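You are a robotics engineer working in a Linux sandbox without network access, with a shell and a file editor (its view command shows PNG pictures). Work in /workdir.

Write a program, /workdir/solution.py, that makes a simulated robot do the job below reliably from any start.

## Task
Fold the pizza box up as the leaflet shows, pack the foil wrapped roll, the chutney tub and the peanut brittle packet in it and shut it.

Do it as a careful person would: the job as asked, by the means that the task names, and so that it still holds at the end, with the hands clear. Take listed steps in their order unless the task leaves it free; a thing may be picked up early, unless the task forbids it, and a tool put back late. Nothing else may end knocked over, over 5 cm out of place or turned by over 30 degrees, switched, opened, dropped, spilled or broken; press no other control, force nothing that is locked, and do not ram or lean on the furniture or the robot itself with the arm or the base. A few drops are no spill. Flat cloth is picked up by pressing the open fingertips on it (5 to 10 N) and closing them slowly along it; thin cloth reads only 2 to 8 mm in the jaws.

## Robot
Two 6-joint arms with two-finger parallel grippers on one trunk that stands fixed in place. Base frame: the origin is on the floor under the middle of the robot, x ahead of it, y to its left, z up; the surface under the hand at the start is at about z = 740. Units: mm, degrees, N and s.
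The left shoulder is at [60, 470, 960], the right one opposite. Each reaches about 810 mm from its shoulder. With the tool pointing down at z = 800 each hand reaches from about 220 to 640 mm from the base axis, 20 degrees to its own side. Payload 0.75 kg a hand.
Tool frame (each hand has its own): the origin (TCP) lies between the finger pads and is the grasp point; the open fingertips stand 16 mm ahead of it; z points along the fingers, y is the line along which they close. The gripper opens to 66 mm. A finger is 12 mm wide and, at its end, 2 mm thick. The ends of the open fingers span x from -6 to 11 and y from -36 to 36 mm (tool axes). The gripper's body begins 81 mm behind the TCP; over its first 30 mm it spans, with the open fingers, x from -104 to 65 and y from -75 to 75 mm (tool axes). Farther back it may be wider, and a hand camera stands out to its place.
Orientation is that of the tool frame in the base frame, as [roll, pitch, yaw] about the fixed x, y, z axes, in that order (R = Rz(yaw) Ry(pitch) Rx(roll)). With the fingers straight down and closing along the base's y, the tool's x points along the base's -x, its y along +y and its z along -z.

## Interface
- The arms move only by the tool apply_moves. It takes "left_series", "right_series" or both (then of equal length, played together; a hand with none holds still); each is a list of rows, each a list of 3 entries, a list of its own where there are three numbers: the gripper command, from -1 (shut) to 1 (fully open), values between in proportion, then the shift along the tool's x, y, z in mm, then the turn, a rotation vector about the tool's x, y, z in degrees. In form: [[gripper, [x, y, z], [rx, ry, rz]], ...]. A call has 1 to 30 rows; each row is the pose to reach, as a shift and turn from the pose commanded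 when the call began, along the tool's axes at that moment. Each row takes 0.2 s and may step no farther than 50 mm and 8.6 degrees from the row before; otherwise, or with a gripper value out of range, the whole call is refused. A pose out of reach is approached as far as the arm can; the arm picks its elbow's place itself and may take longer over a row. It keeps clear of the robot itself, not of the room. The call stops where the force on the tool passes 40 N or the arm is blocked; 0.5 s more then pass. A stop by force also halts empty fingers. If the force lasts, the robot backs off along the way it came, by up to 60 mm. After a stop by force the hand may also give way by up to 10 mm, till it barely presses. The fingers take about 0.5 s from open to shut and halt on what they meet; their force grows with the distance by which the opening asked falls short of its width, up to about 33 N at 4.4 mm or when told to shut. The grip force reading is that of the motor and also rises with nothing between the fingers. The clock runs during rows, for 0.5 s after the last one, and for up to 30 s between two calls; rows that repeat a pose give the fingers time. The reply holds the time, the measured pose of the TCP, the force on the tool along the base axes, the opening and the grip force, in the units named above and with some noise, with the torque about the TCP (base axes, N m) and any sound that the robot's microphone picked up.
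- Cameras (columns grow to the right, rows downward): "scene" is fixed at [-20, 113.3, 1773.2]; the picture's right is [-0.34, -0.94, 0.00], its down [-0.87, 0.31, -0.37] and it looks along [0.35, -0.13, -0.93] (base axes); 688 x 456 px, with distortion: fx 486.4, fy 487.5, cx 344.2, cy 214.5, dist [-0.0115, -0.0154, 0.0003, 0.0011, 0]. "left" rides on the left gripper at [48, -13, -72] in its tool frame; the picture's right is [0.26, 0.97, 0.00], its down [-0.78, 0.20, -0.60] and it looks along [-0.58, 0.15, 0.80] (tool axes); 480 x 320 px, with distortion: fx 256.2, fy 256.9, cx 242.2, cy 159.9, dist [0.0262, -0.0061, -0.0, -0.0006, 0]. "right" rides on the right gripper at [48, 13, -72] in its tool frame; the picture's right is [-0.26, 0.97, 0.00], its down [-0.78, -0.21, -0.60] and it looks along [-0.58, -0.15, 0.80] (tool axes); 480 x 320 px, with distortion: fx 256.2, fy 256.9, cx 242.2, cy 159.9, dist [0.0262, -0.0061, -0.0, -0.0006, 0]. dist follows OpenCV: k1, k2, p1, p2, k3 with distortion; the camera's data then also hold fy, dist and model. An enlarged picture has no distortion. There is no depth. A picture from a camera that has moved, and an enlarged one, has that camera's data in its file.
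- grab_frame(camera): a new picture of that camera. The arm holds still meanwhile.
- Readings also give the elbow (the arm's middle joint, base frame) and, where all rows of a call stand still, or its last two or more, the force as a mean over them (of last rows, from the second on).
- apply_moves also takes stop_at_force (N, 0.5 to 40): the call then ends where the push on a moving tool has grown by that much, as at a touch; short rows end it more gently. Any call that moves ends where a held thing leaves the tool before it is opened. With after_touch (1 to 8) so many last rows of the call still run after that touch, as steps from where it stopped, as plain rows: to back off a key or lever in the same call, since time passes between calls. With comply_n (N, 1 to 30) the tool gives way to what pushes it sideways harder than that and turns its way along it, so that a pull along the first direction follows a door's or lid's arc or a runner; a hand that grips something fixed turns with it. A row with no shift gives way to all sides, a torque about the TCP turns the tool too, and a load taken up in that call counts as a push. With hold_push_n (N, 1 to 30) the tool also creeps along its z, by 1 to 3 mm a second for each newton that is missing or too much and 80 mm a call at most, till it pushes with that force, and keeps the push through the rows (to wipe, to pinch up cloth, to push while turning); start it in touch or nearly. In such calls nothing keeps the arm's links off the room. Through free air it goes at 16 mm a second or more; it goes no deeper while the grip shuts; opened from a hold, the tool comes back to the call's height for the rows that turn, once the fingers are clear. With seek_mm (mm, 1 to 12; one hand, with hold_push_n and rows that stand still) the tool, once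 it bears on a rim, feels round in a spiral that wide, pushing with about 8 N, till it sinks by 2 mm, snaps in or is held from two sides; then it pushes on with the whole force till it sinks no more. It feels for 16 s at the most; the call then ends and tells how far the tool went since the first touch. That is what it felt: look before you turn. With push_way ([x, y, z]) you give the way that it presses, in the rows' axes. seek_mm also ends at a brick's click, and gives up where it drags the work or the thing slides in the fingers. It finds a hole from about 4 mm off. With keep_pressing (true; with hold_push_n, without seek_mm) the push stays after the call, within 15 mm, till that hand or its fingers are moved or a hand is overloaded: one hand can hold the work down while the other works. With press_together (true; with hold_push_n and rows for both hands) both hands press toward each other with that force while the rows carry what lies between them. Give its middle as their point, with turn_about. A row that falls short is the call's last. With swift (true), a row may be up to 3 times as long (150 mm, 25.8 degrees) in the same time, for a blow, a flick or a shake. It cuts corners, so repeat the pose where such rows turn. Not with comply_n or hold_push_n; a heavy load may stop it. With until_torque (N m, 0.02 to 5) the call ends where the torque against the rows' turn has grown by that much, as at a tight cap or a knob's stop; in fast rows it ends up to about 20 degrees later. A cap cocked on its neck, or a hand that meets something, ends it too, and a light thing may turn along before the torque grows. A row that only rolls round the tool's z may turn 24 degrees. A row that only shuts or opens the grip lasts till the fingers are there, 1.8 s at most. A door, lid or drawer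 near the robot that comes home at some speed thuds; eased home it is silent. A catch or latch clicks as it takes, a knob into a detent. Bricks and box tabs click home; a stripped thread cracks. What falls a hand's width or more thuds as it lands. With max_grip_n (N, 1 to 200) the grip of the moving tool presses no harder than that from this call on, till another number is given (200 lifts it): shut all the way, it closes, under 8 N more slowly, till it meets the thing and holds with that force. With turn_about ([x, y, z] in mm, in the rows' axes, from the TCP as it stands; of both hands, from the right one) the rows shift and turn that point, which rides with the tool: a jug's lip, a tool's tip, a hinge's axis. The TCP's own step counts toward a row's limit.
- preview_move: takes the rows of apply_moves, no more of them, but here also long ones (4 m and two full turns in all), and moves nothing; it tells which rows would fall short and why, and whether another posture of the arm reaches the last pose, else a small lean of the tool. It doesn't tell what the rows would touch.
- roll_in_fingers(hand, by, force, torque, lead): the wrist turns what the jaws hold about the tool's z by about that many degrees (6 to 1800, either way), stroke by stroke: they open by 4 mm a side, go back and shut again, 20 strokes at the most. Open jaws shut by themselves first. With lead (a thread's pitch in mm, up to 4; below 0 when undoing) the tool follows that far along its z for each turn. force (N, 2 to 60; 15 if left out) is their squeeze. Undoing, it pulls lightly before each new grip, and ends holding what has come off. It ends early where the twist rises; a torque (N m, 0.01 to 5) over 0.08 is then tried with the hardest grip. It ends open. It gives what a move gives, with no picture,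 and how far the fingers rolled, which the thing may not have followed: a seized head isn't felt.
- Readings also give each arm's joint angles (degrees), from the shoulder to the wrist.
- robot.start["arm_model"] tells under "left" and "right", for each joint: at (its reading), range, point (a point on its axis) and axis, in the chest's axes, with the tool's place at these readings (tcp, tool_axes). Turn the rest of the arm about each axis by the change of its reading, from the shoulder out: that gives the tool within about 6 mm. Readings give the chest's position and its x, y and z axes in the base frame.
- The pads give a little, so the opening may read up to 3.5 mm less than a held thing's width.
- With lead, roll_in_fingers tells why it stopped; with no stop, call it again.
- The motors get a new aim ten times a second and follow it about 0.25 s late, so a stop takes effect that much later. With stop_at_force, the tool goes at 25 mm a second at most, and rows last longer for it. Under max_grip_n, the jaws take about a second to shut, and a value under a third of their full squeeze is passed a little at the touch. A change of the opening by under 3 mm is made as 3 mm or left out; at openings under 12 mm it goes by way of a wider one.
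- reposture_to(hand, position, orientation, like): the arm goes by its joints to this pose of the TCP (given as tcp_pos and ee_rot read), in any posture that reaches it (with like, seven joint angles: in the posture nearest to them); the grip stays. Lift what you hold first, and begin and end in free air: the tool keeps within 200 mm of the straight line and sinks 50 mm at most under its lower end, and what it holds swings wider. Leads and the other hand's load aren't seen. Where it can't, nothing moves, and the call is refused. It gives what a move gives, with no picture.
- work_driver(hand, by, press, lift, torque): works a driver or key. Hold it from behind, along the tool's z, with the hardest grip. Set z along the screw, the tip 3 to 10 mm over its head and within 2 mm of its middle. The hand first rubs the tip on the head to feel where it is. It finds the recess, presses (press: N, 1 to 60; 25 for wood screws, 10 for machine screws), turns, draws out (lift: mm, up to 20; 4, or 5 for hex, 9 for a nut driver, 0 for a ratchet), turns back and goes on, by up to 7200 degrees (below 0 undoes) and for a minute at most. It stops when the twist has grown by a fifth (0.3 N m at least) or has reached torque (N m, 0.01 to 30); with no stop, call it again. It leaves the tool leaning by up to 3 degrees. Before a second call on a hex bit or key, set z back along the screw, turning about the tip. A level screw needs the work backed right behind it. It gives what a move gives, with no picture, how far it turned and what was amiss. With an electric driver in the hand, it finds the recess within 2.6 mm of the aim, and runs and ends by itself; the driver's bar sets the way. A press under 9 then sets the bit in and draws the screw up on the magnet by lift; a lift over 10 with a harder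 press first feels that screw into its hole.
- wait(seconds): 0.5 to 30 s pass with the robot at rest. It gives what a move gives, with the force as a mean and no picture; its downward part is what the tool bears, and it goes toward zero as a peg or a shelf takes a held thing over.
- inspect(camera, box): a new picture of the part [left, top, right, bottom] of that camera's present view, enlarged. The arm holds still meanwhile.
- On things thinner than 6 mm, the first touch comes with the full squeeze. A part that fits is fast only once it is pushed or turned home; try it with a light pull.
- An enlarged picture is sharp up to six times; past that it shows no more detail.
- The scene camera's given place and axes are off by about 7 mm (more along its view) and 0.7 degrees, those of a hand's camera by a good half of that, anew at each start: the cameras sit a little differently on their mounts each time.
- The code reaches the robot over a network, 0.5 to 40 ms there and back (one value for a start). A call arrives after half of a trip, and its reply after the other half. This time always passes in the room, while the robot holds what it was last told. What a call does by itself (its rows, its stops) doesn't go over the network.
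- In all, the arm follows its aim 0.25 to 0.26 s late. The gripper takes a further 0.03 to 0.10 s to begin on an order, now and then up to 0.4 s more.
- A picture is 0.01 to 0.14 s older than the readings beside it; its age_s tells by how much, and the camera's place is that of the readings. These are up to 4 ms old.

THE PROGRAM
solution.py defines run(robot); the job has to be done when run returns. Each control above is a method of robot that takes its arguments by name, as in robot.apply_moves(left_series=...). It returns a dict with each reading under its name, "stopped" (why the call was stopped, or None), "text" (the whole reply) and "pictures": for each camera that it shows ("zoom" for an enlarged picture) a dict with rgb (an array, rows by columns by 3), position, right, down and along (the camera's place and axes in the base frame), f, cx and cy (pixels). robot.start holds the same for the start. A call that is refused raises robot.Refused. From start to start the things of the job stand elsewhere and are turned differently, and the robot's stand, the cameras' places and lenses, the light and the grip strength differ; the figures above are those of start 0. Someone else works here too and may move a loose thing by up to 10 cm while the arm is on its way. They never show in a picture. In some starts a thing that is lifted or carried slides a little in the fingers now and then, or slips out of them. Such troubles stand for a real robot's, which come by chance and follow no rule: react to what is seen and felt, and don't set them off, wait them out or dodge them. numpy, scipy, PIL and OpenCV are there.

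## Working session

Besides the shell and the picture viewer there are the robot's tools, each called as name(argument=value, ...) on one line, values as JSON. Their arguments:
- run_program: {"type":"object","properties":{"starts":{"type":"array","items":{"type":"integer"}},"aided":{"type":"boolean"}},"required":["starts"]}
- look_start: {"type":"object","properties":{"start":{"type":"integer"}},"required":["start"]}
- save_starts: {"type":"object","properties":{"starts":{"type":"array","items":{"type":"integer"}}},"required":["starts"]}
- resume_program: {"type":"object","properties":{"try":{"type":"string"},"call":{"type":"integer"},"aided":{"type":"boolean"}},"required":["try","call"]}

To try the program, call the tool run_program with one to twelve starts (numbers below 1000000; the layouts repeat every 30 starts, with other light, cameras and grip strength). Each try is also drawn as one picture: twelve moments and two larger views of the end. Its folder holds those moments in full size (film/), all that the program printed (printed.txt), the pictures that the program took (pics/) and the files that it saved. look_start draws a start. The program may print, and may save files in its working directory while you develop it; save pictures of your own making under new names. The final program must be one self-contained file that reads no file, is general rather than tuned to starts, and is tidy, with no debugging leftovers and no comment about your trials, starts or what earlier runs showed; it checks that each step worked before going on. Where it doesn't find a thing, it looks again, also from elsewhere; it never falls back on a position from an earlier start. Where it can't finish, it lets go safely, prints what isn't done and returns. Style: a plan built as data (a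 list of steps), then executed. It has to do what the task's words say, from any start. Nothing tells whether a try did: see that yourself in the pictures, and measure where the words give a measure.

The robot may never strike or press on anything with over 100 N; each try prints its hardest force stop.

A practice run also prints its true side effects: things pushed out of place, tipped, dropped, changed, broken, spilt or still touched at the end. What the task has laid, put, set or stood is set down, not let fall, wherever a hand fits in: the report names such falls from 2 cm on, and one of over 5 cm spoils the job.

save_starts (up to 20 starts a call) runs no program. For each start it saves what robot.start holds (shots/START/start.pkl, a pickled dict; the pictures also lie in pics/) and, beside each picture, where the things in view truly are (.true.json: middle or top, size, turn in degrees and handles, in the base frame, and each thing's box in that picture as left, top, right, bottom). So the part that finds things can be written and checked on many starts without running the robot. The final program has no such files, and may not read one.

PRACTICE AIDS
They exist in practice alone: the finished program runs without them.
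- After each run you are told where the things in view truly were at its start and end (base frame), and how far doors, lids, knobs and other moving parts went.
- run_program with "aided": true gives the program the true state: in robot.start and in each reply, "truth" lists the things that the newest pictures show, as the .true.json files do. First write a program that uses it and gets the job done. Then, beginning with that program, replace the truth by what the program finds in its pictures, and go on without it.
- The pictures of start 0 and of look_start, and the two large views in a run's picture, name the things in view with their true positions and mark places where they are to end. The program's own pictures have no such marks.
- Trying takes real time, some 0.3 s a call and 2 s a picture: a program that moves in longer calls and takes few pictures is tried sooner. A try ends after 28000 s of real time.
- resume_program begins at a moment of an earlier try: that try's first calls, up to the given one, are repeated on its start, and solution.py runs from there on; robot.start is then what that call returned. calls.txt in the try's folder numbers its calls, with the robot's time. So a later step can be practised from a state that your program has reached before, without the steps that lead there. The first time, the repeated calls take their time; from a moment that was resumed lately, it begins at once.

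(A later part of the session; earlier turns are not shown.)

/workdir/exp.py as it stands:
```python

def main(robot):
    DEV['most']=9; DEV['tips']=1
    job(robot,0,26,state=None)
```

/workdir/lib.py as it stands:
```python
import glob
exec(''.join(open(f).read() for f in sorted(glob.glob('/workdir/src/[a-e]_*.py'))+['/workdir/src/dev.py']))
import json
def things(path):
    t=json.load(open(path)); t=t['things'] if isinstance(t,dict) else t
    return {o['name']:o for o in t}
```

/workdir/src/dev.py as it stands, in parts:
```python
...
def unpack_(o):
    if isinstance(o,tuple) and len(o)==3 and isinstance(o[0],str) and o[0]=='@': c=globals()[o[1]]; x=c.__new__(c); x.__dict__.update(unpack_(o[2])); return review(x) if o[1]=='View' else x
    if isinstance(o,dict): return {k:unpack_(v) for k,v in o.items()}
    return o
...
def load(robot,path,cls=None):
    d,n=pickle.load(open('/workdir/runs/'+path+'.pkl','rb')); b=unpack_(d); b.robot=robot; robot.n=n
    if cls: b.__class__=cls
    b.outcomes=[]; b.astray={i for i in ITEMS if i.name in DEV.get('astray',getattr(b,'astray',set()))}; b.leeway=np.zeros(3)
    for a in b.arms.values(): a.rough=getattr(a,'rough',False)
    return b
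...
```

```bash
cd /workdir && grep -E "spot|^== [234]\.|^== 15|^== 24" runs/099_start41/log.txt | head -24 | cut -c1-90; ls runs/099_start41/pics | awk -F_ '$1>760 && $1<800' | grep png | head -30 | tr '\n' ' '; python3 - <<'EOF'
import sys; sys.path.insert(0,'/workdir')
from lib import *
fs=sorted(glob.glob('runs/099_start41/spot*_72[14].pkl'))
ims=[unpack_(pickle.load(open(f,'rb')))['views'][0].rgb[...,::-1] for f in fs]
class R: n=0
w=load(R(),'099_start41/s22',Worker)
ims.append(cv2.resize(cv2.imread('runs/099_start41/film/08_1593s.png'),(480,320)))
cv2.imwrite('tmp/a.png',np.hstack(ims))
EOF
```

```text
== 2.1 put the foil wrapped roll out of the way (call 26, 44s)
31 spot f 581,207 d10,0,-2 true 588,205,752
== 3.1 put the chutney tub out of the way (call 45, 78s)
== 4.1 put the peanut brittle packet out of the way (call 46, 78s)
51 spot p 581,108 d0,1,1 true 579,107,749
== 15.1 slide the box on (call 401, 900s)
721 spot f 543,219 None true 551,216,752
724 spot f 543,219 d7,-2,1 true 551,216,752
760 spot f 539,221 d5,-2,-0 true 546,219,752
760 spot f 539,221 d16,-1,-2 true 546,219,752
760 spot f 539,221 d0,0,0 true 546,219,752
764 spot f 539,221 None true 546,219,752
767 spot f 539,221 None true 546,219,752
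770 spot f 539,221 d20,0,-0 true 546,219,752
803 spot f 354,3 d1,-2,1 true 354,1,755
803 spot f 354,3 d-2,-1,2 true 354,1,755
803 spot f 354,3 d5,0,-1 true 354,1,755
807 spot f 354,3 d1,-1,1 true 354,1,755
830 spot c 414,208 d0,0,0 true 416,208,752
== 24.1 pack the peanut brittle packet (call 843, 1814s)
851 spot p 591,297 d0,5,-0 true 590,300,749
763_zoom.png 776_zoom.png 777_scene.png 781_left.png 784_left.png 
```

View /workdir/tmp/a.png

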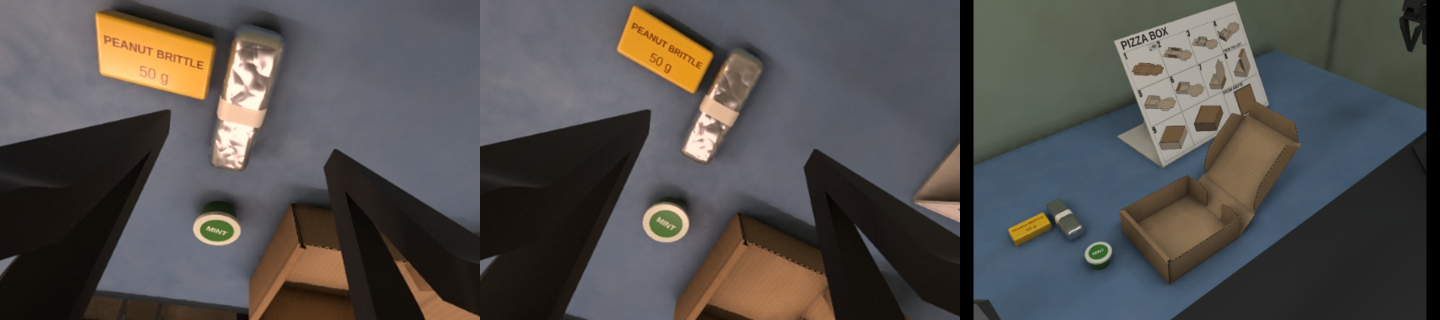

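```bash
cd /workdir && ls && wc -l src/*.py && cat final.sh x.sh mk.sh
```

```text
__pycache__
bak
dry.py
ed.py
exp.py
final.sh
lg.sh
lib.py
mk.sh
mont.py
ov.py
pics
runs
shots
sl.sh
solution.py
src
start0
tmp
tspot.py
x.sh
   227 src/a_geom.py
   441 src/b_vision.py
   272 src/c_motion.py
   408 src/d_fold.py
   134 src/dev.py
   564 src/e_job.py
  2046 total
# builds the stripped, final solution.py
cd /workdir; cat src/[a-e]_*.py | grep -vE "^\s*(tips|watch|looked|calibrated|spotted|begin|troubled|note)\(" > solution.py; python3 -m py_compile solution.py; python3 -m pyflakes solution.py 2>/dev/null; wc -l solution.py
# usage: x.sh first last [state] [most] [tips]
cd /workdir; S=None; [ -n "$3" ] && [ "$3" != "-" ] && S="'$3'"
printf "\ndef main(robot):\n    DEV['most']=${4:-1}; DEV['tips']=${5:-1}\n    job(robot,$1,$2,state=$S)\n" > exp.py; sh mk.sh
cd /workdir; cat src/[a-c]_*.py $(ls src/d_*.py src/e_*.py 2>/dev/null) src/dev.py ${1:-exp.py} > solution.py; python3 -m py_compile solution.py
```

```bash
cd /workdir && cat src/a_geom.py src/c_motion.py
```

```text
import re
from collections import namedtuple
from itertools import product

import cv2
import numpy as np
from scipy.ndimage import map_coordinates
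from scipy.spatial import cKDTree
from scipy.spatial.transform import Rotation

TABLE = 740.0
CARD = 2.8
HANDS = ("left", "right")
TIP = np.array([2.5, 0.0, 16.0])      # middle of the shut fingertips, tool frame
JAW = 66.0


class Trouble(Exception):
    """A step cannot be finished."""


class OutOfReach(Trouble):
    """An arm falls short of a pose. `remedy` is the way in which the work had better be shifted."""

    def __init__(self, text, remedy):
        super().__init__(text)
        self.remedy = remedy


# ---------------------------------------------------------------- poses

def vec(*a):
    return np.array(a, float)


def unit(v):
    return np.asarray(v, float) / np.linalg.norm(v)


def rodrigues(v):
    return cv2.Rodrigues(np.asarray(v, float))[0]


def rotvec(R):
    return Rotation.from_matrix(R).as_rotvec()


def spin(axis, degrees):
    return rodrigues(np.radians(degrees) * unit(axis))


def pose(p=(0, 0, 0), R=np.eye(3)):
    T = np.eye(4)
    T[:3, :3], T[:3, 3] = R, p
    return T


def nudge(x):
    """Pose from a shift and a rotation vector."""
    return pose(x[:3], rodrigues(x[3:6]))


def hinge(point, axis, degrees):
    R = spin(axis, degrees)
    return pose(point - R @ point, R)


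def apply(T, P):
    return np.asarray(P, float) @ T[:3, :3].T + T[:3, 3]


def aim(along, camera_side):
    """Tool axes with the fingers pointing `along` and the hand's camera toward `camera_side`."""
    z = unit(along)
    x = unit(camera_side - z * (z @ camera_side))
    return np.c_[x, np.cross(z, x), z]


def blend(A, B, t):
    turn = rodrigues(t * rotvec(A[:3, :3].T @ B[:3, :3]))
    return pose(A[:3, 3] + t * (B[:3, 3] - A[:3, 3]), A[:3, :3] @ turn)


def gap(A, B):
    """Distance (mm) and angle (degrees) between two poses."""
    return np.linalg.norm(A[:3, 3] - B[:3, 3]), np.degrees(np.linalg.norm(rotvec(A[:3, :3].T @ B[:3, :3])))


X, Y, Z = np.eye(3)
DOWN = aim(-Z, -X)
inv = np.linalg.inv


# ---------------------------------------------------------------- the blank
# Box frame: origin under the middle of the floor panel, y toward the front wall, z up.

def both_halves(half):
    return half + [(-x, y) for x, y in half[::-1]]


def make_panels():
    """name -> (parent, point on the crease, crease axis, outline when flat)"""
    panels = {
        "floor": (None, None, None, both_halves([(81.5, -86.5), (81.5, 86.5)])),
        "front": ("floor", (0, 86.5), X, both_halves([(81.5, 86.5), (82.7, 93), (82.7, 137.6)])),
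        "top": ("front", (0, 137.6), X, both_halves([(78.5, 137.6), (78.5, 144.3)])),
        "inner": ("top", (0, 144.3), X, both_halves(
            [(78.5, 144.3), (75.5, 192), (62, 192), (60, 195), (30, 195), (28, 192)])),
        "back": ("floor", (0, -86.5), -X, both_halves([(81, -137.7), (81, -86.5)])),
        "lid": ("back", (0, -137.7), -X, both_halves([(77, -300), (77, -137.7)])),
        "flap": ("lid", (0, -300), -X, both_halves([(60, -343), (71.5, -300)])),
    }
    side = [(81.5, -83.2), (132, -83.2), (132, 83.2), (81.5, 83.2)]
    ear = [(84.7, 83.2), (130.2, 83.2), (130.2, 121), (120.2, 142), (84.7, 142)]
    wing = [(77, -293), (119.6, -277), (119.6, -191), (111, -175), (101, -160), (92, -150.5), (84, -145.5), (77, -144)]
    for s, name in SIDES.items():
        def put(points, sy=1):
            return [(s * x, sy * y) for x, y in points][::s * sy]
        panels[name + " side"] = ("floor", (s * 81.5, 0), -s * Y, put(side))
        panels[name + " front ear"] = (name + " side", (0, 83.2), X, put(ear))
        panels[name + " back ear"] = (name + " side", (0, -83.2), -X, put(ear, -1))
        panels[name + " wing"] = ("lid", (s * 77, 0), -s * Y, put(wing))
    return panels


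SIDES = {1: "far", -1: "near"}
PANELS = make_panels()
CREASES = list(PANELS)[1:]
SLOTS = [[(s * x, y) for x, y in [(26.5, 77), (26.5, 81.5), (63, 81.5), (63, 77)]][::s] for s in SIDES]


def panel_poses(angles):
    """Where each flat panel has gone, in the box frame, at these crease angles."""
    poses = {"floor": np.eye(4)}
    for name in CREASES:
        parent, point, axis, _ = PANELS[name]
        poses[name] = poses[parent] @ hinge(vec(*point, CARD / 2), axis, angles.get(name, 0.0))
    return poses


def carried_by(name, crease):
    return name is not None and (name == crease or carried_by(PANELS[name][0], crease))


def sample_edges():
    points, tangents, owners = [], [], []
    for i, (name, panel) in enumerate(PANELS.items()):
        for outline in [panel[3]] + (SLOTS if name == "floor" else []):
            outline = np.array(outline, float)
            for a, b in zip(outline, np.roll(outline, -1, 0)):
                n = max(1, int(np.linalg.norm(b - a) / 1.5))
                for z in (0, CARD):
                    points += [[*(a + (k + 0.5) / n * (b - a)), z] for k in range(n)]
                    tangents += [[*unit(b - a), 0]] * n
                    owners += [i] * n
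    return np.array(points), np.array(tangents), np.array(owners)


EDGE_POINTS, EDGE_TANGENTS, EDGE_OWNERS = sample_edges()
CARRIED = np.array([[carried_by(name, crease) for crease in CREASES] for name in PANELS])


# ---------------------------------------------------------------- the arms

class Chain:
    """Kinematics of one arm; joint angles in degrees."""
    USED = [0, 1, 3, 4, 5, 6]
    GIVE = vec(0.2, 0.15, 0.1, 0.57, 0.33, 0.5)             # degrees per N m
    FRICTION = vec(0.13, 0.12, 0.19, 0.19, 0.18, 0.15)      # degrees
    FRICTION_PER_LOAD = vec(0, 0.095, 0.07, 0, 0, 0)

    def __init__(self, model, chest):
        def pick(key):
            return np.array(model[key], float)[self.USED]
        self.zero, self.range = pick("at"), pick("range")
        self.points = pick("point") + chest
        self.axes = np.array([unit(a) for a in pick("axis")])
        self.tool = pose(model["tcp"] + chest, Rotation.from_matrix(np.transpose(model["tool_axes"])).as_matrix())

    def forward(self, q):
        """Tool pose, and a point on and the direction of each joint axis."""
        T, points, axes = np.eye(4), [], []
        for point, axis, angle in zip(self.points, self.axes, q - self.zero):
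            points.append(apply(T, point))
            axes.append(T[:3, :3] @ axis)
            T = T @ hinge(point, axis, angle)
        return T @ self.tool, np.array(points), np.array(axes)

    def solve(self, goal, q):
        """Joint angles near q that reach the goal, or None."""
        q = np.array(q, float)
        for _ in range(40):
            T, points, axes = self.forward(q)
            miss = np.r_[goal[:3, 3] - T[:3, 3], 200 * cv2.Rodrigues(goal[:3, :3] @ T[:3, :3].T)[0].ravel()]
            if np.linalg.norm(miss) < 0.05:
                return q
            J = np.r_[np.cross(axes, T[:3, 3] - points).T, 200 * axes.T]
            step = np.linalg.solve(J.T @ J + 10 * np.eye(6), J.T @ miss)
            q += np.degrees(step * min(1, 0.3 / np.abs(step).max()))
        return None

    def lag(self, q, push):
        """Degrees by which each joint gives under the arm's weight and a push (N) of the fingertips,
        and by which friction holds it back."""
        T, points, axes = self.forward(q)
        loads = [(points[1:3].mean(0), -7.8 * Z), (points[2:4].mean(0), -4.9 * Z), (points[3:5].mean(0), -3.9 * Z),
                 (points[4] + 100 * T[:3, 2], -6.6 * Z), (apply(T, TIP), -push)]
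        torque = vec(*(sum(np.cross(at - points[j], force) @ axes[j] for at, force in loads[max(j - 1, 0):]) / 1000
                       for j in range(6)))
        return self.GIVE * torque, self.FRICTION + self.FRICTION_PER_LOAD * np.abs(torque)

    def natural(self, goal):
        """A first guess at the elbow-up posture for a goal."""
        reach = apply(goal, (0, 0, -200)) - self.points[1]
        start = self.points[4] - self.points[1]
        swing = np.degrees(np.arctan2(np.cross(start, reach)[2], start[:2] @ reach[:2])) * self.axes[0][2]
        q = vec(self.zero[0] + swing, 30, 85, 0, 65, 0)
        T, _, axes = self.forward(q)
        q[5] = np.degrees(np.arctan2(np.cross(T[:3, 0], goal[:3, 0]) @ axes[5], T[:3, 0] @ goal[:3, 0]))
        return q

    def margin(self, q):
        """Degrees left to the nearest joint limit or to a straight elbow."""
        if q is None:
            return -90.0
        return min((q - self.range[:, 0]).min(), (self.range[:, 1] - q).min(), q[2] - 20)


# ---------------------------------------------------------------- the robot

# A waypoint: tool pose, jaw opening, push of the fingertips (N); None keeps what was.
To = namedtuple("To", "pose jaw push by_joints", defaults=(None, None, None, False))
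FREE = np.zeros(3)
REST = {"left": pose((270, 500, 1000), DOWN), "right": pose((270, -560, 1000), DOWN)}
SIDE = {"left": 1, "right": -1}
OTHER = {"left": "right", "right": "left"}
HULL = np.array([(x, y, z) for xs, ys, zs in (((-20, 20), (-78, 78), (-72, -100)), ((58,), (-25, 25), (-68, -92)),
                                              ((-104,), (-22, 22), (-100, -150)))
                 for x in xs for y in ys for z in zs], float)      # corners of the gripper's body


def finger(R, point, width=0.0, which=0):
    """Tool pose that puts the inner end of one fingertip (which: +1, -1; 0 for the middle) at a point."""
    return pose(point - R @ (TIP + which * width / 2 * Y), R)


class Arm:
    """What one arm has been told."""

    def __init__(self, chain, q):
        self.chain, self.jaw = chain, JAW
        self.restart(q)
        self.halted(q)

    def restart(self, q):
        """Go on from where the arm stands."""
        self.wanted, self.push, self.way, self.trim = q, FREE, np.zeros(6), np.zeros(6)
        self.aim = q - self.chain.lag(q, FREE)[0]

    def halted(self, q):
        """After a stop the robot commands what holds the arm where it is; that is known only roughly."""
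        self.sent, self.rough = self.chain.forward(q - self.chain.lag(q, FREE)[0])[0], True

    def command(self, q, push):
        """The pose to ask for so that the joints come to q in spite of load and friction."""
        give, friction = self.chain.lag(q, push)
        self.way = np.clip(self.way + (q - give - self.aim) / 0.15, -1, 1)
        self.wanted, self.push, self.aim = q, push, q - give
        return self.chain.forward(self.aim + friction * self.way + self.trim)[0]


class Body:
    """The robot, driven in true coordinates."""

    def __init__(self, robot):
        self.robot, self.reply = robot, robot.start
        chest = np.array(robot.start["chest position"], float)
        self.chains = {h: Chain(robot.start["arm_model"][h], chest) for h in HANDS}
        self.arms = {h: Arm(self.chains[h], self.q(h)) for h in HANDS}
        for hand in HANDS:
            self.confirm(hand)
        self.belief = Belief(self.chains)
        self.overview = View("scene", robot.start["pictures"]["scene"])
        self.leaflet, self.heard = np.zeros((0, 2)), ""

    def q(self, hand):
        return np.array(self.reply[hand + "_joint angles"], float)[Chain.USED]

    def read(self, hand):
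        R = Rotation.from_euler("xyz", self.reply[hand + "_ee_rot"], degrees=True).as_matrix()
        return pose(self.reply[hand + "_tcp_pos"], R)

    def tool(self, hand):
        return self.belief.correction(hand, self.q(hand)) @ self.read(hand)

    def goal(self, hand):
        q = self.arms[hand].wanted
        return self.belief.correction(hand, q) @ self.chains[hand].forward(q)[0]

    def miss(self, hand):
        """How far the fingertips stand from where they are to be."""
        return apply(self.tool(hand), TIP) - apply(self.goal(hand), TIP)

    def width(self, hand):
        return self.reply[hand + "_grip_width"]

    def posture(self, hand, goal):
        """Joint readings for a goal in the elbow-up posture, or None."""
        q = self.belief.joints_for(hand, goal, self.chains[hand].natural(goal))
        if q is not None:
            q[5] = (q[5] + 180) % 360 - 180
        return q

    def leaflet_foot(self, low, high):
        """The least x that the leaflet takes up between these y."""
        x, y = self.leaflet.T
        return x[(y > low) & (y < high)].min(initial=1000.0)

    def roomy(self, goal):
        """Whether the gripper's body is clear of the table, the robot's plate and shoulders and the leaning leaflet."""
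        return all(z > TABLE + 28 and (x > 188 or z > 842) and np.hypot(x - 60, abs(y) - 470) > 140
                   and x < self.leaflet_foot(y - 30, y + 30) + (z - TABLE) / 2 - 10 for x, y, z in apply(goal, HULL))

    def can(self, hand, *goals):
        """Whether the hand can go through these poses."""
        if not all(map(self.roomy, goals)):
            return False
        q = self.posture(hand, goals[0])
        for goal in goals[1:]:
            if self.chains[hand].margin(q) > 4:
                q = self.belief.joints_for(hand, goal, q)
        return self.chains[hand].margin(q) > 4

    def rows(self, hand, path, pace):
        """Waypoints cut into steps of (joint readings, opening, push)."""
        arm, rows = self.arms[hand], []
        here, q, jaw, push = self.goal(hand), arm.wanted, arm.jaw, arm.push
        for to in path:
            goal, new_jaw, new_push = (old if new is None else new for old, new in zip((here, jaw, push), to))
            far, turn = gap(here, goal)
            far = max(far, np.linalg.norm(new_push - push))
            if to.by_joints:
                arm.trim = np.zeros(6)
                end = self.posture(hand, goal)
                n = 1 if end is None else int(max(far / pace, np.abs(end - q).max() / 5, turn / 5)) + 1
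                steps = [end] if end is None else list(np.linspace(q, end, n + 1)[1:])
            else:
                n, steps = int(max(far / pace, turn / min(6, pace / 2))) + 1, []
                for i in range(n):
                    steps.append(q if q is None else self.belief.joints_for(hand, blend(here, goal, (i + 1) / n), q))
                    q = steps[-1]
            if min(map(arm.chain.margin, steps)) < 0:
                raise OutOfReach(f"the {hand} hand cannot reach {goal[:3, 3].round()}", self.homeward(hand, goal))
            shares = np.arange(1, n + 1) / n
            rows += [(step, jaw + (new_jaw - jaw) * t, push + (new_push - push) * t) for step, t in zip(steps, shares)]
            here, q, jaw, push = goal, steps[-1], new_jaw, new_push
        return rows

    def move(self, paths, pace=30.0, carrying=False, **options):
        """Run the hands' waypoints together. Unless a thing is being carried, card that slips from between the
        fingers is no reason to stop."""
        for h, path in paths.items():
            if path[0].by_joints and self.arms[h].rough:
                self.confirm(h)
        plans = {h: self.rows(h, path, pace) for h, path in paths.items()}
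        watch(self, plans)
        still = {h: (arm.sent, arm.jaw) for h, arm in self.arms.items()}
        rows = []
        for i in range(max(map(len, plans.values()))):
            steps = {h: plan[min(i, len(plan) - 1)] for h, plan in plans.items()}
            rows.append({**still, **{h: (self.arms[h].command(q, push), jaw) for h, (q, jaw, push) in steps.items()}})
        hands, slips = list(plans), 0
        while rows:
            rows = self.in_small_steps(rows)
            done = self.send(hands, rows[:30], options)
            stopped = self.reply["stopped"]
            if stopped:
                hands, slips = HANDS, slips + 1
                for h, arm in self.arms.items():
                    arm.halted(self.q(h))
                if carrying or slips > 8 or "left the tool" not in stopped:
                    for h, arm in self.arms.items():
                        arm.restart(self.q(h))
                    if "out of reach" in stopped:
                        raise OutOfReach(stopped.split(";")[0], X if "robot's body" in stopped else FREE)
                    raise Trouble(stopped.split(";")[0])
            rows = rows[done:]

    def confirm(self, hand):
        """In free air, make the robot's commanded pose exactly the one on record."""
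        arm = self.arms[hand]
        turn = Rotation.from_matrix(arm.sent[:3, :3]).as_euler("xyz", degrees=True)
        self.reply = self.robot.reposture_to(hand=hand, position=arm.sent[:3, 3].tolist(), orientation=turn.tolist(),
                                             like=self.reply[hand + "_joint angles"])
        arm.rough = False

    def in_small_steps(self, rows):
        last, steps = {h: arm.sent for h, arm in self.arms.items()}, []
        for row in rows:
            n = int(max(np.max(np.divide(gap(last[h], row[h][0]), (48, 8.3))) for h in HANDS)) + 1
            steps += [{h: (blend(last[h], row[h][0], (k + 1) / n), row[h][1]) for h in HANDS} for k in range(n)]
            last = {h: row[h][0] for h in HANDS}
        return steps

    def send(self, hands, rows, options):
        """One call of rows; gives how many of them were run."""
        series = {}
        for h in hands:
            arm, series[h + "_series"] = self.arms[h], []
            back = inv(arm.sent)
            for row in rows:
                arm.sent, arm.jaw = row[h]
                step = back @ arm.sent
                grip = float(np.clip(2 * arm.jaw / JAW - 1, -1, 1))
                series[h + "_series"].append([grip, step[:3, 3].tolist(), np.degrees(rotvec(step[:3, :3])).tolist()])
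        self.reply = self.robot.apply_moves(**series, **options)
        self.listen()
        short = re.search(r"\w+ hand out of reach.*", self.reply["text"])
        if short and not self.reply["stopped"]:
            self.reply["stopped"] = short[0]
        if not self.reply["stopped"]:
            return len(rows)
        row = re.search(r"row (\d+)", self.reply["stopped"])
        return int(row[1]) - 1 if row else len(rows) - 1

    def go(self, hand, *path, **options):
        self.move({hand: path}, **options)

    def listen(self):
        self.heard += " ".join(re.findall(r"heard:.*", self.reply["text"]))

    def dwell(self, seconds=6.0):
        self.reply = self.robot.wait(seconds=seconds)
        self.listen()

    def homeward(self, hand, goal):
        return unit((self.chains[hand].points[1] - goal[:3, 3]) * (1, 1, 0))

    def drawn_in(self, hand, goal):
        """A pose shifted toward the shoulder as far as it takes to reach it."""
        options = (pose(shift * self.homeward(hand, goal)) @ goal for shift in range(0, 100, 5))
        return next((T for T in options if self.chains[hand].margin(self.posture(hand, T)) > 1), goal)

    def above(self, hand, goal):
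        return self.drawn_in(hand, pose(max(0, TABLE + 160 - goal[2, 3]) * Z) @ goal)

    def reach(self, hand, to, grip=10):
        """Come down to a waypoint from above, with the grip limited to so many N from now on."""
        self.go(hand, To(self.above(hand, to.pose), to.jaw, FREE, True), pace=45, max_grip_n=grip)
        self.go(hand, to)

    def rest(self, *hands):
        """Take the hands up and out of the scene camera's view of the table."""
        paths = {}
        for hand in hands:
            here = self.goal(hand)
            if gap(here, REST[hand])[0] > 30:
                up = self.above(hand, pose(max(0, TABLE + 150 - here[2, 3]) * SIDE[hand] * Y / 2) @ here)
                paths[hand] = To(up, None, FREE), To(REST[hand], JAW, FREE, True)
        if paths:
            self.move(paths, pace=45)

    def view_from(self, hand, target, R, nearest=200):
        """A picture of a point by a hand's camera, with about these tool axes, from as near as may be; or None."""
        back = np.cross(target - self.chains[hand].points[1], Z)
        for lean, distance in product((0, 12, -12, 24, -24, 36), range(nearest, 400, 30)):
            axes = spin(back, lean) @ R
            goal = pose(target - axes @ (vec(48, 0, -72) + distance * vec(-0.42, 0, 0.91)), axes)
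            if goal[2, 3] > TABLE + 95 and self.can(hand, goal):
                try:
                    self.reach(hand, To(goal, JAW))
                except OutOfReach:
                    pass        # the view from where the hand has got to serves as well
                return self.picture(hand)
        return None

    def settle(self, hand, within=1.2, **options):
        """Work against friction until the hand stands at its goal."""
        arm = self.arms[hand]
        for _ in range(3):
            if np.linalg.norm(self.miss(hand)) < within:
                break
            miss = np.clip(arm.wanted - self.q(hand), -1.5, 1.5)
            arm.trim = np.clip(arm.trim + 0.8 * miss, -0.8, 0.8)
            arm.way = np.where(np.abs(miss) > 0.15, np.sign(miss), arm.way)
            self.go(hand, To(), **options)

    def picture(self, camera):
        view = View(camera, self.robot.grab_frame(camera=camera)["pictures"][camera])
        if camera != "scene":
            view.q, view.width = self.q(camera), self.width(camera)
        return view

    def enlarged(self, points, margin=10):
        """An enlarged scene picture that holds these points."""
        uv = self.overview.pixels(apply(inv(self.belief.eye(self.overview)), points))
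        size = self.overview.rgb.shape[1::-1]
        box = np.r_[np.clip(uv.min(0) - margin, 0, np.subtract(size, 40)), np.clip(uv.max(0) + margin, 40, size)]
        return View("scene", self.robot.inspect(camera="scene", box=[int(b) for b in box])["pictures"]["zoom"])
```

```bash
cd /workdir && cat src/d_fold.py
```

```text
# ---------------------------------------------------------------- folding

def polar(angle, radius=1.0):
    """Point on a panel folded by this angle, in its crease's frame."""
    return vec(0, radius * np.cos(np.radians(angle)), radius * np.sin(np.radians(angle)))


def leaning(hand, lean, camera_out=True):
    """Tool axes in the box frame: jaws across the box, the hand leaning to its own side."""
    side = SIDE[hand] * Y
    return aim(-Z - side * np.tan(np.radians(lean)), side if camera_out else -side)


# Starting a flat panel: where along its crease, its depth, the side of the hand's camera, how far behind the crease
# the pinning fingertip stands, the hand's lean, its least tilt, and the angle at which a finger gets under the edge.
Edge = namedtuple("Edge", "hand station length camera stance lean tilt enough")
EDGES = {
    "near side": Edge("right", 0, 50.5, -Y, 9, 0, 18, 10),
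    "far side": Edge("right", -50, 50.5, -Y, 9, 0, 18, 10),
    "inner": Edge("left", 0, 47.7, -X, 2, -25, 38, 14),
    "near wing": Edge("right", -240, 42.6, -Y, 9, 0, 18, 11),
    "far wing": Edge("right", -240, 42.6, -Y, 9, 0, 18, 11),
    "flap": Edge("right", 0, 43, -X, 9, 0, 18, 12),
}
# Folding it over: how the left hand pins the box (spot, lean, opening), where and with which tool axes the right one
# pushes, to what angle and how hard, and the angle to which the card then springs back.
Fold = namedtuple("Fold", "pin station axes end force rest")
FOLDS = {
    "near side": Fold(((15, 45), 45, 60), -15, leaning("right", 35), 146, 16, 83),
    "far side": Fold(((-15, 45), 45, 60), -15, leaning("right", 35), 146, 16, 83),
    "near wing": Fold(((15, -190), 40, 44), -252, leaning("right", 35), 158, 8, 89),
    "far wing": Fold(((-15, -190), 40, 44), -252, leaning("right", 35), 158, 8, 89),
    "flap": Fold(((0, -185), 40, 44), 0, spin(X, 30) @ DOWN, 104, 4, 60),
}
LEVEL = -2.4      # tilt of the jaws at which the outer fingertip is just off the table


class Folder(Body):
    """Strokes of the fingers on the box, at the pose and the crease angles that it is believed to have."""

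    def crease(self, name, station):
        """Frame at a point of a crease: x along it, y out to the unfolded panel's edge, z the way the panel rises."""
        parent, point, axis, _ = PANELS[name]
        local = pose(vec(*point, CARD / 2) + station * np.abs(axis), np.c_[axis, np.cross(Z, axis), Z])
        return self.belief.box @ panel_poses(self.belief.angles)[parent] @ local

    def raised(self, hand, *shift):
        """Waypoint shifted from the hand's goal along the box's axes, as far as that is within reach."""
        return To(self.drawn_in(hand, pose(self.belief.box[:3, :3] @ shift) @ self.goal(hand)))

    def pin(self, hand, spot, lean, opening=60.0, force=24.0, twist=0.0):
        """Press the box onto the table with both fingertips."""
        R, B = spin(Z, twist) @ leaning(hand, lean, lean > 42), self.belief.box
        self.reach(hand, To(B @ finger(R, vec(*spot, 14)), opening))
        self.go(hand, To(B @ finger(R, vec(*spot, 6))), To(push=-force * Z), pace=6)
        tips(self, hand, 'pin')

    def unpin(self, hand):
        self.go(hand, To(push=FREE), self.raised(hand, 0, 0, 10), pace=8)
        self.go(hand, self.raised(hand, 0, 0, 80))

    def drag(self, hand, target):
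        """Slide the box over the table under the fingertips. It follows their turn only while it slides, so they
        go in small circles on the way."""
        def suits(twist):
            on_floor = finger(spin(Z, twist) @ leaning(hand, 20, False), vec(*spot, 0))
            return self.can(hand, *[blend(B, target, t) @ on_floor for t in (0, 0.5, 1)])

        B = self.belief.box
        spot = np.clip(305 - B[0, 3], 0, 45), 0
        self.pin(hand, spot, 20, JAW, 16, next(filter(suits, (0, 20, -20, 40, -40)), 0))
        held, (far, turn) = inv(B) @ self.goal(hand), gap(B, target)
        there = apply(target @ inv(B) @ self.tool(hand), TIP)
        circles = round(max(0, turn / 3.5 - far / 150))
        way = [pose(spin(Z, 360 * circles * t) @ X * min(18, 72 * circles * min(t, 1 - t))) @ blend(B, target, t) @ held
               for t in np.linspace(0, 1, 12 * circles + 2)]
        wiping = dict(pace=10, hold_push_n=7, push_way=(-self.goal(hand)[2, :3]).tolist())
        self.go(hand, *[To()] * 4, *map(To, way), To(), **wiping)
        for _ in range(5):
            tips(self, hand, 'dragged')
            miss = (there - apply(self.tool(hand), TIP)) * (1, 1, 0)
            if np.linalg.norm(miss) < 3:
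                break
            self.go(hand, To(pose(miss) @ self.goal(hand)), To(), **wiping)
        self.arms[hand].rough = True
        self.unpin(hand)
        self.belief.put(target)

    def slide_by_front(self, hand, target):
        """Take the box by its finished front wall and slide it to a pose."""
        B, grip = self.belief.box, finger(DOWN, vec(0, 83.2, 30))
        self.reach(hand, To(B @ grip, 34), 20)
        self.settle(hand)
        self.go(hand, To(jaw=0), To(), To())
        if self.width(hand) < 4:
            raise Trouble("the fingers missed the front wall")
        self.go(hand, To(target @ grip), To(), pace=12)
        self.go(hand, To(jaw=34), To(), To(), To(target @ pose(60 * Z) @ grip))
        self.belief.put(target)

    def lift_edge(self, name):
        """Pin the card behind a crease with one fingertip, grip the flat panel's edge with the other and tilt the
        hand, so that the edge stays raised."""
        hand, station, length, camera, stance, lean, least, _ = EDGES[name]
        rest, F = max(0.0, self.belief.angles[name]), self.crease(name, station)
        side, outward = np.sign(F[:3, 0] @ camera), F[:3, 1]
        R = spin(Y, -side * lean) @ aim(-Z, side * X)

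        def at(tilt, jaw, height=0.0):
            return F @ finger(spin(X, tilt) @ R, vec(0, -stance, height + CARD / 2), jaw, -np.sign(R[1, 1]))

        def span(tilt):
            rise = np.sin(np.radians(rest - LEVEL)) + stance / length * np.sin(np.radians(tilt - LEVEL))
            return length * np.sqrt(1 - rise ** 2) + stance * np.cos(np.radians(tilt))

        def slant():
            across = self.tool(hand)[:3, 1]
            return np.degrees(np.arcsin(across[2] * np.sign(across @ outward)))

        def stage(tilt, squeeze=7.0):
            jaw = span(tilt) + slack
            return To(at(tilt, jaw), min(jaw - squeeze, JAW))

        level, slack, snug = LEVEL, 0.0, span(LEVEL)
        wide = min(JAW, snug + 7)
        self.reach(hand, To(at(level, wide, 8), wide))
        self.settle(hand)
        self.go(hand, To(at(level, wide)), To(push=-7 * Z), pace=6)
        self.go(hand, To(at(level, snug), snug), To(), To(push=-22 * Z - 3 * outward), pace=6)
        for _ in range(3):
            if abs(slant() - LEVEL) < 0.35:
                break
            level -= slant() - LEVEL
            self.go(hand, To(at(level, snug)))
        self.go(hand, stage(level, 10), To(), To())
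        tips(self, hand, f'grip {snug:.1f}')
        slack = np.clip(self.width(hand) - snug, -5, 2)
        top = max(least, np.interp(rest, (0, 5, 12), (18, 27, 36)))
        self.go(hand, stage(top / 2), stage(top), *[To()] * 5, pace=8)
        tips(self, hand, f'{top:.0f} {span(top) + slack:.1f}')
        self.go(hand, stage(top / 2), stage(top / 2, -5), To(push=FREE), pace=10)
        self.go(hand, self.raised(hand, 0, 0, 10), self.raised(hand, 0, 0, 75))

    def press_over(self, hand, name):
        """Fold a raised panel past upright with one finger and let the crease set."""
        (_, station, R, end, force, _), length = FOLDS[name], EDGES[name].length
        F = self.crease(name, station)
        R = spin(X, -4) @ F[:3, :3].T @ self.belief.box[:3, :3] @ R
        outer, start = np.sign(R[1, 1]), self.belief.angles[name]
        lowest, face = 0.5 + 5 * abs(R[2, 0]), min(90, np.degrees(np.arctan2(-R[2, 2], -R[1, 2])))

        def at(angle, out=0.0, up=0.0):
            edge, jaw = polar(angle, length), np.interp(angle, (50, 90), (JAW, 36))
            tip = polar(angle, length - 11)
            if angle < face:
                tip = edge - polar(face, np.clip((edge[2] - lowest) / polar(face)[2], 0, 11))
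            tip += polar(angle - 90, CARD / 2) + out * Y + polar(face, up)
            push = np.interp(angle, (40, 70), (-7, 0)) * Y
            push += polar(angle + 90, np.interp(angle, (40, end - 20, end), (0, min(5, force), force)))
            return To(F @ finger(R, tip, jaw, outer), jaw, F[:3, :3] @ push * (out == 0))

        self.reach(hand, at(start, 7, 50))
        self.go(hand, at(start, 7, 8))
        self.settle(hand)
        self.go(hand, at(start, 7), at(start), To(), pace=4)
        tips(self, hand, 'start')
        self.go(hand, *[at(angle) for angle in np.arange(end, start, -6)[::-1]], pace=8)
        self.dwell()
        tips(self, hand, 'over')
        free = min(80, FOLDS[name].rest)
        self.go(hand, *[at(angle) for angle in np.linspace(end, free, 5)], at(free, 6, 45), pace=14)

    def fold_ear(self, hand, s):
        """The outer finger turns an ear in, low down; the inner one takes over and the jaws pinch it to its wall."""
        e, B, R = SIDE[hand], self.belief.box, leaning(hand, 25)
        root = apply(panel_poses(self.belief.angles)[SIDES[s] + " side"], (s * 94, e * 83.2, CARD / 2))

        def at(outer, inner, out, up=0.0):
            return To(B @ finger(R, root + vec(-s * (outer + inner) / 2, e * out, up)), inner - outer)

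        self.reach(hand, at(-15, 35, 33))
        self.go(hand, at(10, 60, 34), at(25, 75, 26), at(31, 78, 12), at(29, 78, -6), at(19, 34, -6), pace=7)
        self.go(hand, at(18, 33, 12), at(-22, 33, 12), pace=4)
        tips(self, hand, 'swap')
        self.go(hand, at(-23, 38, -8), at(-22, 35, -28), at(-3, 25, -30), pace=7)
        self.dwell()
        tips(self, hand, 'pinch')
        self.go(hand, at(-20, 44, -25), at(-20, 44, 8), at(-20, 44, 8, 60), pace=14)

    def across_front(self, outer, tilt, jaw=JAW, push=FREE):
        """Waypoint with the jaws across the front wall: the outer fingertip at this y and z, the hand leaning out."""
        B = self.belief.box
        return To(B @ finger(spin(X, -tilt) @ DOWN, vec(25, *outer), jaw, 1), jaw, B[:3, :3] @ push)

    def on_front(self, angle, radius, jaw=JAW, force=0.0):
        point = vec(0, 86.5, CARD / 2) + polar(angle, radius) + polar(angle - 90, CARD / 2)
        return self.across_front(point[1:], 45, jaw, polar(angle + 90, force))

    def loosen_front(self, hand):
        """Lift the front wall by the raised edge of its inner wall, so that it stays off the table."""
        def at(y, z):
            return self.across_front((y, z), 30)

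        def bent(front, inner):
            return at(*apply(panel_poses(dict(front=front, top=10, inner=inner))["inner"], (0, 184, 0))[1:])

        self.reach(hand, at(202, 14))
        self.settle(hand)
        self.go(hand, at(202, 5), at(181, 5), at(178, 20), bent(15, 30), bent(30, 42), bent(42, 46), pace=6)
        self.dwell()
        tips(self, hand, 'lifted')
        self.go(hand, bent(25, 35), bent(10, 22), at(205, 35), pace=10)

    def curl_inner(self, hand):
        """Fold the inner wall far over the front wall, which the other hand holds down."""
        B, R = self.belief.box, leaning(hand, 40)

        def at(y, z, push=FREE):
            return To(B @ finger(R, vec(0, y, z)), JAW, B[:3, :3] @ push)

        def bent(angle):
            off = CARD / 2 + 4.5 * abs(polar(angle - 140)[2])
            point = vec(0, 144.2, 2.8) + polar(angle, 38) + polar(angle - 90, off)
            return at(*point[1:], polar(angle + 90, np.interp(angle, (30, 150), (1, 4))))

        self.reach(hand, at(206, 15))
        self.settle(hand)
        self.go(hand, at(206, 6), at(186, 6), pace=6)
        tips(self, hand, 'under')
        self.go(hand, *map(bent, range(26, 157, 10)), pace=6)
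        self.dwell()
        tips(self, hand, 'curl')
        self.go(hand, *map(bent, (130, 105, 80)), at(175, 60), pace=10)

    def raise_front(self, hand):
        """Wedge a finger under the front wall and stand it up against the ears."""
        at = self.across_front
        self.reach(hand, at((158, 12), 45))
        self.settle(hand)
        self.go(hand, at((158, 3), 45), at((156, 2), 45, push=-4 * Z), at((132, 2), 45, push=-4 * Z), pace=5)
        tips(self, hand, 'under')
        self.go(hand, *[self.on_front(angle, 40, force=4) for angle in (20, 45, 65, 92)], pace=6)
        self.dwell(4)
        tips(self, hand, 'up')
        self.go(hand, self.on_front(65, 42), self.on_front(35, 48), pace=10)
        self.go(hand, self.raised(hand, 0, 40, 50))

    def hold_sides(self, hand):
        """Lay the fingers on the back ears and press: that stands both side walls upright and pins the box."""
        R, B = leaning(hand, 55, False), self.belief.box
        self.reach(hand, To(B @ finger(R, vec(0, -60, 62)), JAW))
        self.settle(hand)
        self.go(hand, To(B @ finger(R, vec(0, -60, 45))), To(push=-12 * Z), pace=5)
        self.go(hand, To(jaw=58), To(jaw=52), To(jaw=46), To(push=-20 * Z), pace=5)
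        tips(self, hand, 'hold')

    def roll_front(self, hand):
        """One finger holds the front wall upright; the other turns the inner wall down over the ears."""
        def spanning(top, inner, height, down):
            outer = vec(0, 87.9, height)
            across = outer - apply(panel_poses(dict(front=90, top=top, inner=inner))["inner"], (0, 181, 0))
            tilt = np.degrees(np.arctan2(-across[2], across[1]))
            return self.across_front(outer[1:], tilt, np.linalg.norm(across), vec(0, -3, -down))

        start = self.on_front(35, 48)
        self.reach(hand, start._replace(pose=pose((0, 40, 50)) @ start.pose), 200)
        self.go(hand, start, pace=15)
        self.go(hand, self.on_front(55, 47), self.on_front(72, 43, force=2), self.on_front(90, 38, force=3),
                self.on_front(90, 38, jaw=48, force=3), pace=5)
        tips(self, hand, 'up')
        for stage in ((3, 85, 36, 0), (5, 102, 33, 1), (8, 120, 29, 3), (12, 138, 24, 5), (25, 140, 20, 6)):
            self.go(hand, spanning(*stage), pace=5)
            tips(self, hand, stage)
        self.go(hand, self.across_front((87.9, 18), 0, 12, -6 * Z), To(self.across_front((87.9, 18), 0, 9).pose, 0),
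                To(), To())
        self.dwell(4)
        tips(self, hand, 'shut')

    def bear_on_rim(self, hand, goal, most):
        """Press down harder step by step until the force passes `most`, then lift the fingers.
        Tells whether they have stayed on the rim."""
        for force in range(18, 40, 5):
            self.go(hand, To(goal, push=-force * Z), *[To()] * 5, pace=4)
            tips(self, hand, force)
            slipped = apply(self.tool(hand), TIP)[2] < TABLE + 46
            if slipped or np.linalg.norm(self.reply[hand + "_contact_force"]) > most:
                break
        self.dwell(4)
        tips(self, hand, 'pressed')
        self.go(hand, To(push=FREE), self.raised(hand, 0, 0, 16), pace=8)
        return not slipped

    def ease_grip(self, hand, play):
        """Keep the shut jaws snug on what they hold, but without squeezing it. The gripper leaves out small changes;
        if it ignores the force limit, it is opened by `play` mm instead."""
        self.go(hand, To(), To(), To(), max_grip_n=3)
        if self.reply[hand + "_grip_force"] > 10:
            self.go(hand, To(jaw=self.width(hand) + play), To(), To(), To(), max_grip_n=200)
        tips(self, hand, 'eased')

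    def press_rim(self, hand):
        """Press the rim of the double wall, which the other hand spans. Tells whether both tabs have clicked."""
        B, R = self.belief.box, aim(vec(0.45, 0.2, -1), -Y)

        def at(y, z, force=0.0):
            return To(B @ finger(R, vec(-55, y, z)), 0, -force * Z)

        self.go(hand, To(B @ finger(R, vec(-60, 10, 110)), 0, FREE, True), at(83, 80), at(83, 66))
        self.heard = ""
        for y, play in ((83.5, 2.0), (85.5, 2.5), (82.0, 2.2), (85.0, 1.8)):
            self.go(hand, at(y, 66), pace=6)
            self.settle(hand)
            self.go(hand, at(y, 57), at(y, 56, 10), pace=4)
            tips(self, hand, 'touch')
            self.ease_grip(OTHER[hand], play)
            self.bear_on_rim(hand, at(y, 54).pose, 32)
            if self.heard.count("click") >= 2:
                break
            self.go(OTHER[hand], To(jaw=0), To(), To(), max_grip_n=200)
        self.go(hand, self.raised(hand, 0, -90, 25))
        return self.heard.count("click") >= 2

    def seat_rim(self, hand):
        """Press the finished front wall's rim down with a fingertip over each tab."""
        def at(z):
            return self.belief.box @ finger(leaning(hand, -14), vec(0, 83.5, z))

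        self.reach(hand, To(at(66), JAW))
        self.settle(hand)
        self.go(hand, To(at(57)), To(at(56), push=-10 * Z), pace=4)
        seated = self.bear_on_rim(hand, at(54), 27)
        self.go(hand, self.raised(hand, 0, 0, 50))
        return seated

    def hold_rim(self, hand):
        """Lay the fingers on the front wall's rim and press."""
        R, B = leaning(hand, 55, False), self.belief.box
        self.reach(hand, To(B @ finger(R, vec(0, 76, 66)), 56))
        self.settle(hand)
        self.go(hand, To(B @ finger(R, vec(0, 76, 56))), To(push=-20 * Z), pace=5)
        tips(self, hand, 'rim')

    def lift_lid(self, hand):
        """Take the flat lid by a wing and swing it up with the back wall, so that it stays off the table."""
        B, grip = self.belief.box, finger(leaning(hand, 40, False), vec(-77, -222, 27))

        def at(angle):
            return To(B @ panel_poses(dict(back=angle))["lid"] @ grip)

        self.reach(hand, To(B @ grip @ pose(-55 * Z), 26))
        self.go(hand, at(0))
        self.settle(hand)
        self.go(hand, To(jaw=0), To(), To())
        tips(self, hand, 'wing')
        self.go(hand, *[at(angle) for angle in np.linspace(0, 60, 7)], pace=12)
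        self.dwell()
        tips(self, hand, 'up')
        self.go(hand, at(45), at(30), To(jaw=26), To(), To(), pace=12)
        self.go(hand, To(self.goal(hand) @ pose(-55 * Z)))

    def on_lid(self, hand, back, lid, station=-283.0, off=3.0):
        """Waypoint with both fingertips on the outside of the lid."""
        B, T = self.belief.box, panel_poses(dict(back=back, lid=lid))["lid"]
        R = leaning(hand, np.interp(back + lid, (20, 60), (50, 60)), False)
        return To(B @ finger(R, apply(T, (0, station, -off))), 50)

    def push_lid(self, hand, stages):
        """Get behind the open lid and push it through these stages of back wall angle, lid angle and station."""
        back, lid = self.belief.angles["back"], self.belief.angles["lid"]
        self.reach(hand, self.on_lid(hand, back, lid, -355, 0 if back + lid < 40 else 40))
        self.go(hand, self.on_lid(hand, back, lid, -335, 22), self.on_lid(hand, back, lid, off=22), pace=12)
        self.go(hand, *[self.on_lid(hand, *stage) for stage in stages if stage[0] + stage[1] > back + lid + 10], pace=10)
        tips(self, hand, 'pushed')

    def tucking(self, lid, flap, down=28.0, above=0.0):
        """Waypoint with one fingertip on the lid and the other on its flap."""
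        B, poses = self.belief.box, panel_poses(dict(back=90, lid=lid, flap=flap))
        front = apply(poses["flap"], (0, -300 - down, 0))
        across = front - apply(poses["lid"], (0, -270, 0))
        R, jaw = spin(X, np.degrees(np.arctan2(across[2], across[1]))) @ DOWN, np.linalg.norm(across)
        return To(B @ finger(R, front + above * Z, jaw, 1), jaw)

    def tuck_flap(self):
        """The left hand takes the lowered lid over and tucks its flap in while the right one backs the box."""
        B, flap, R = self.belief.box, self.belief.angles["flap"], leaning("right", 50, False)
        self.go("left", self.tucking(64, flap, above=40)._replace(by_joints=True), self.tucking(64, flap, above=8),
                max_grip_n=20)
        self.go("left", self.tucking(68, flap), pace=6)
        tips(self, 'left', 'take')
        self.go("right", self.raised("right", 0, -90, 10), To(B @ finger(R, vec(0, -115, 44)), 50))
        self.go("right", To(B @ finger(R, vec(0, -91, 44))), pace=6)
        self.go("left", self.tucking(70, 75), self.tucking(71, 92), pace=5)
        for flap in (120, 132, 142):
            for stage in ((72, flap), (76, flap - 3, 26), (80, flap - 10, 22)):
                self.go("left", self.tucking(*stage), pace=5)
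                tips(self, 'left', stage)
            if self.miss("left")[2] < 5:
                break
        else:
            raise Trouble("the flap catches on the front wall")
        self.go("left", To(B @ finger(DOWN, vec(0, 35, 76), 50, -1), 50), To(B @ finger(DOWN, vec(0, 35, 56), 50, -1)),
                To(push=-8 * Z), pace=5)
        self.dwell()
        tips(self, 'left', 'press')
        self.go("right", self.raised("right", 0, -60, 20))
        self.unpin("left")
```

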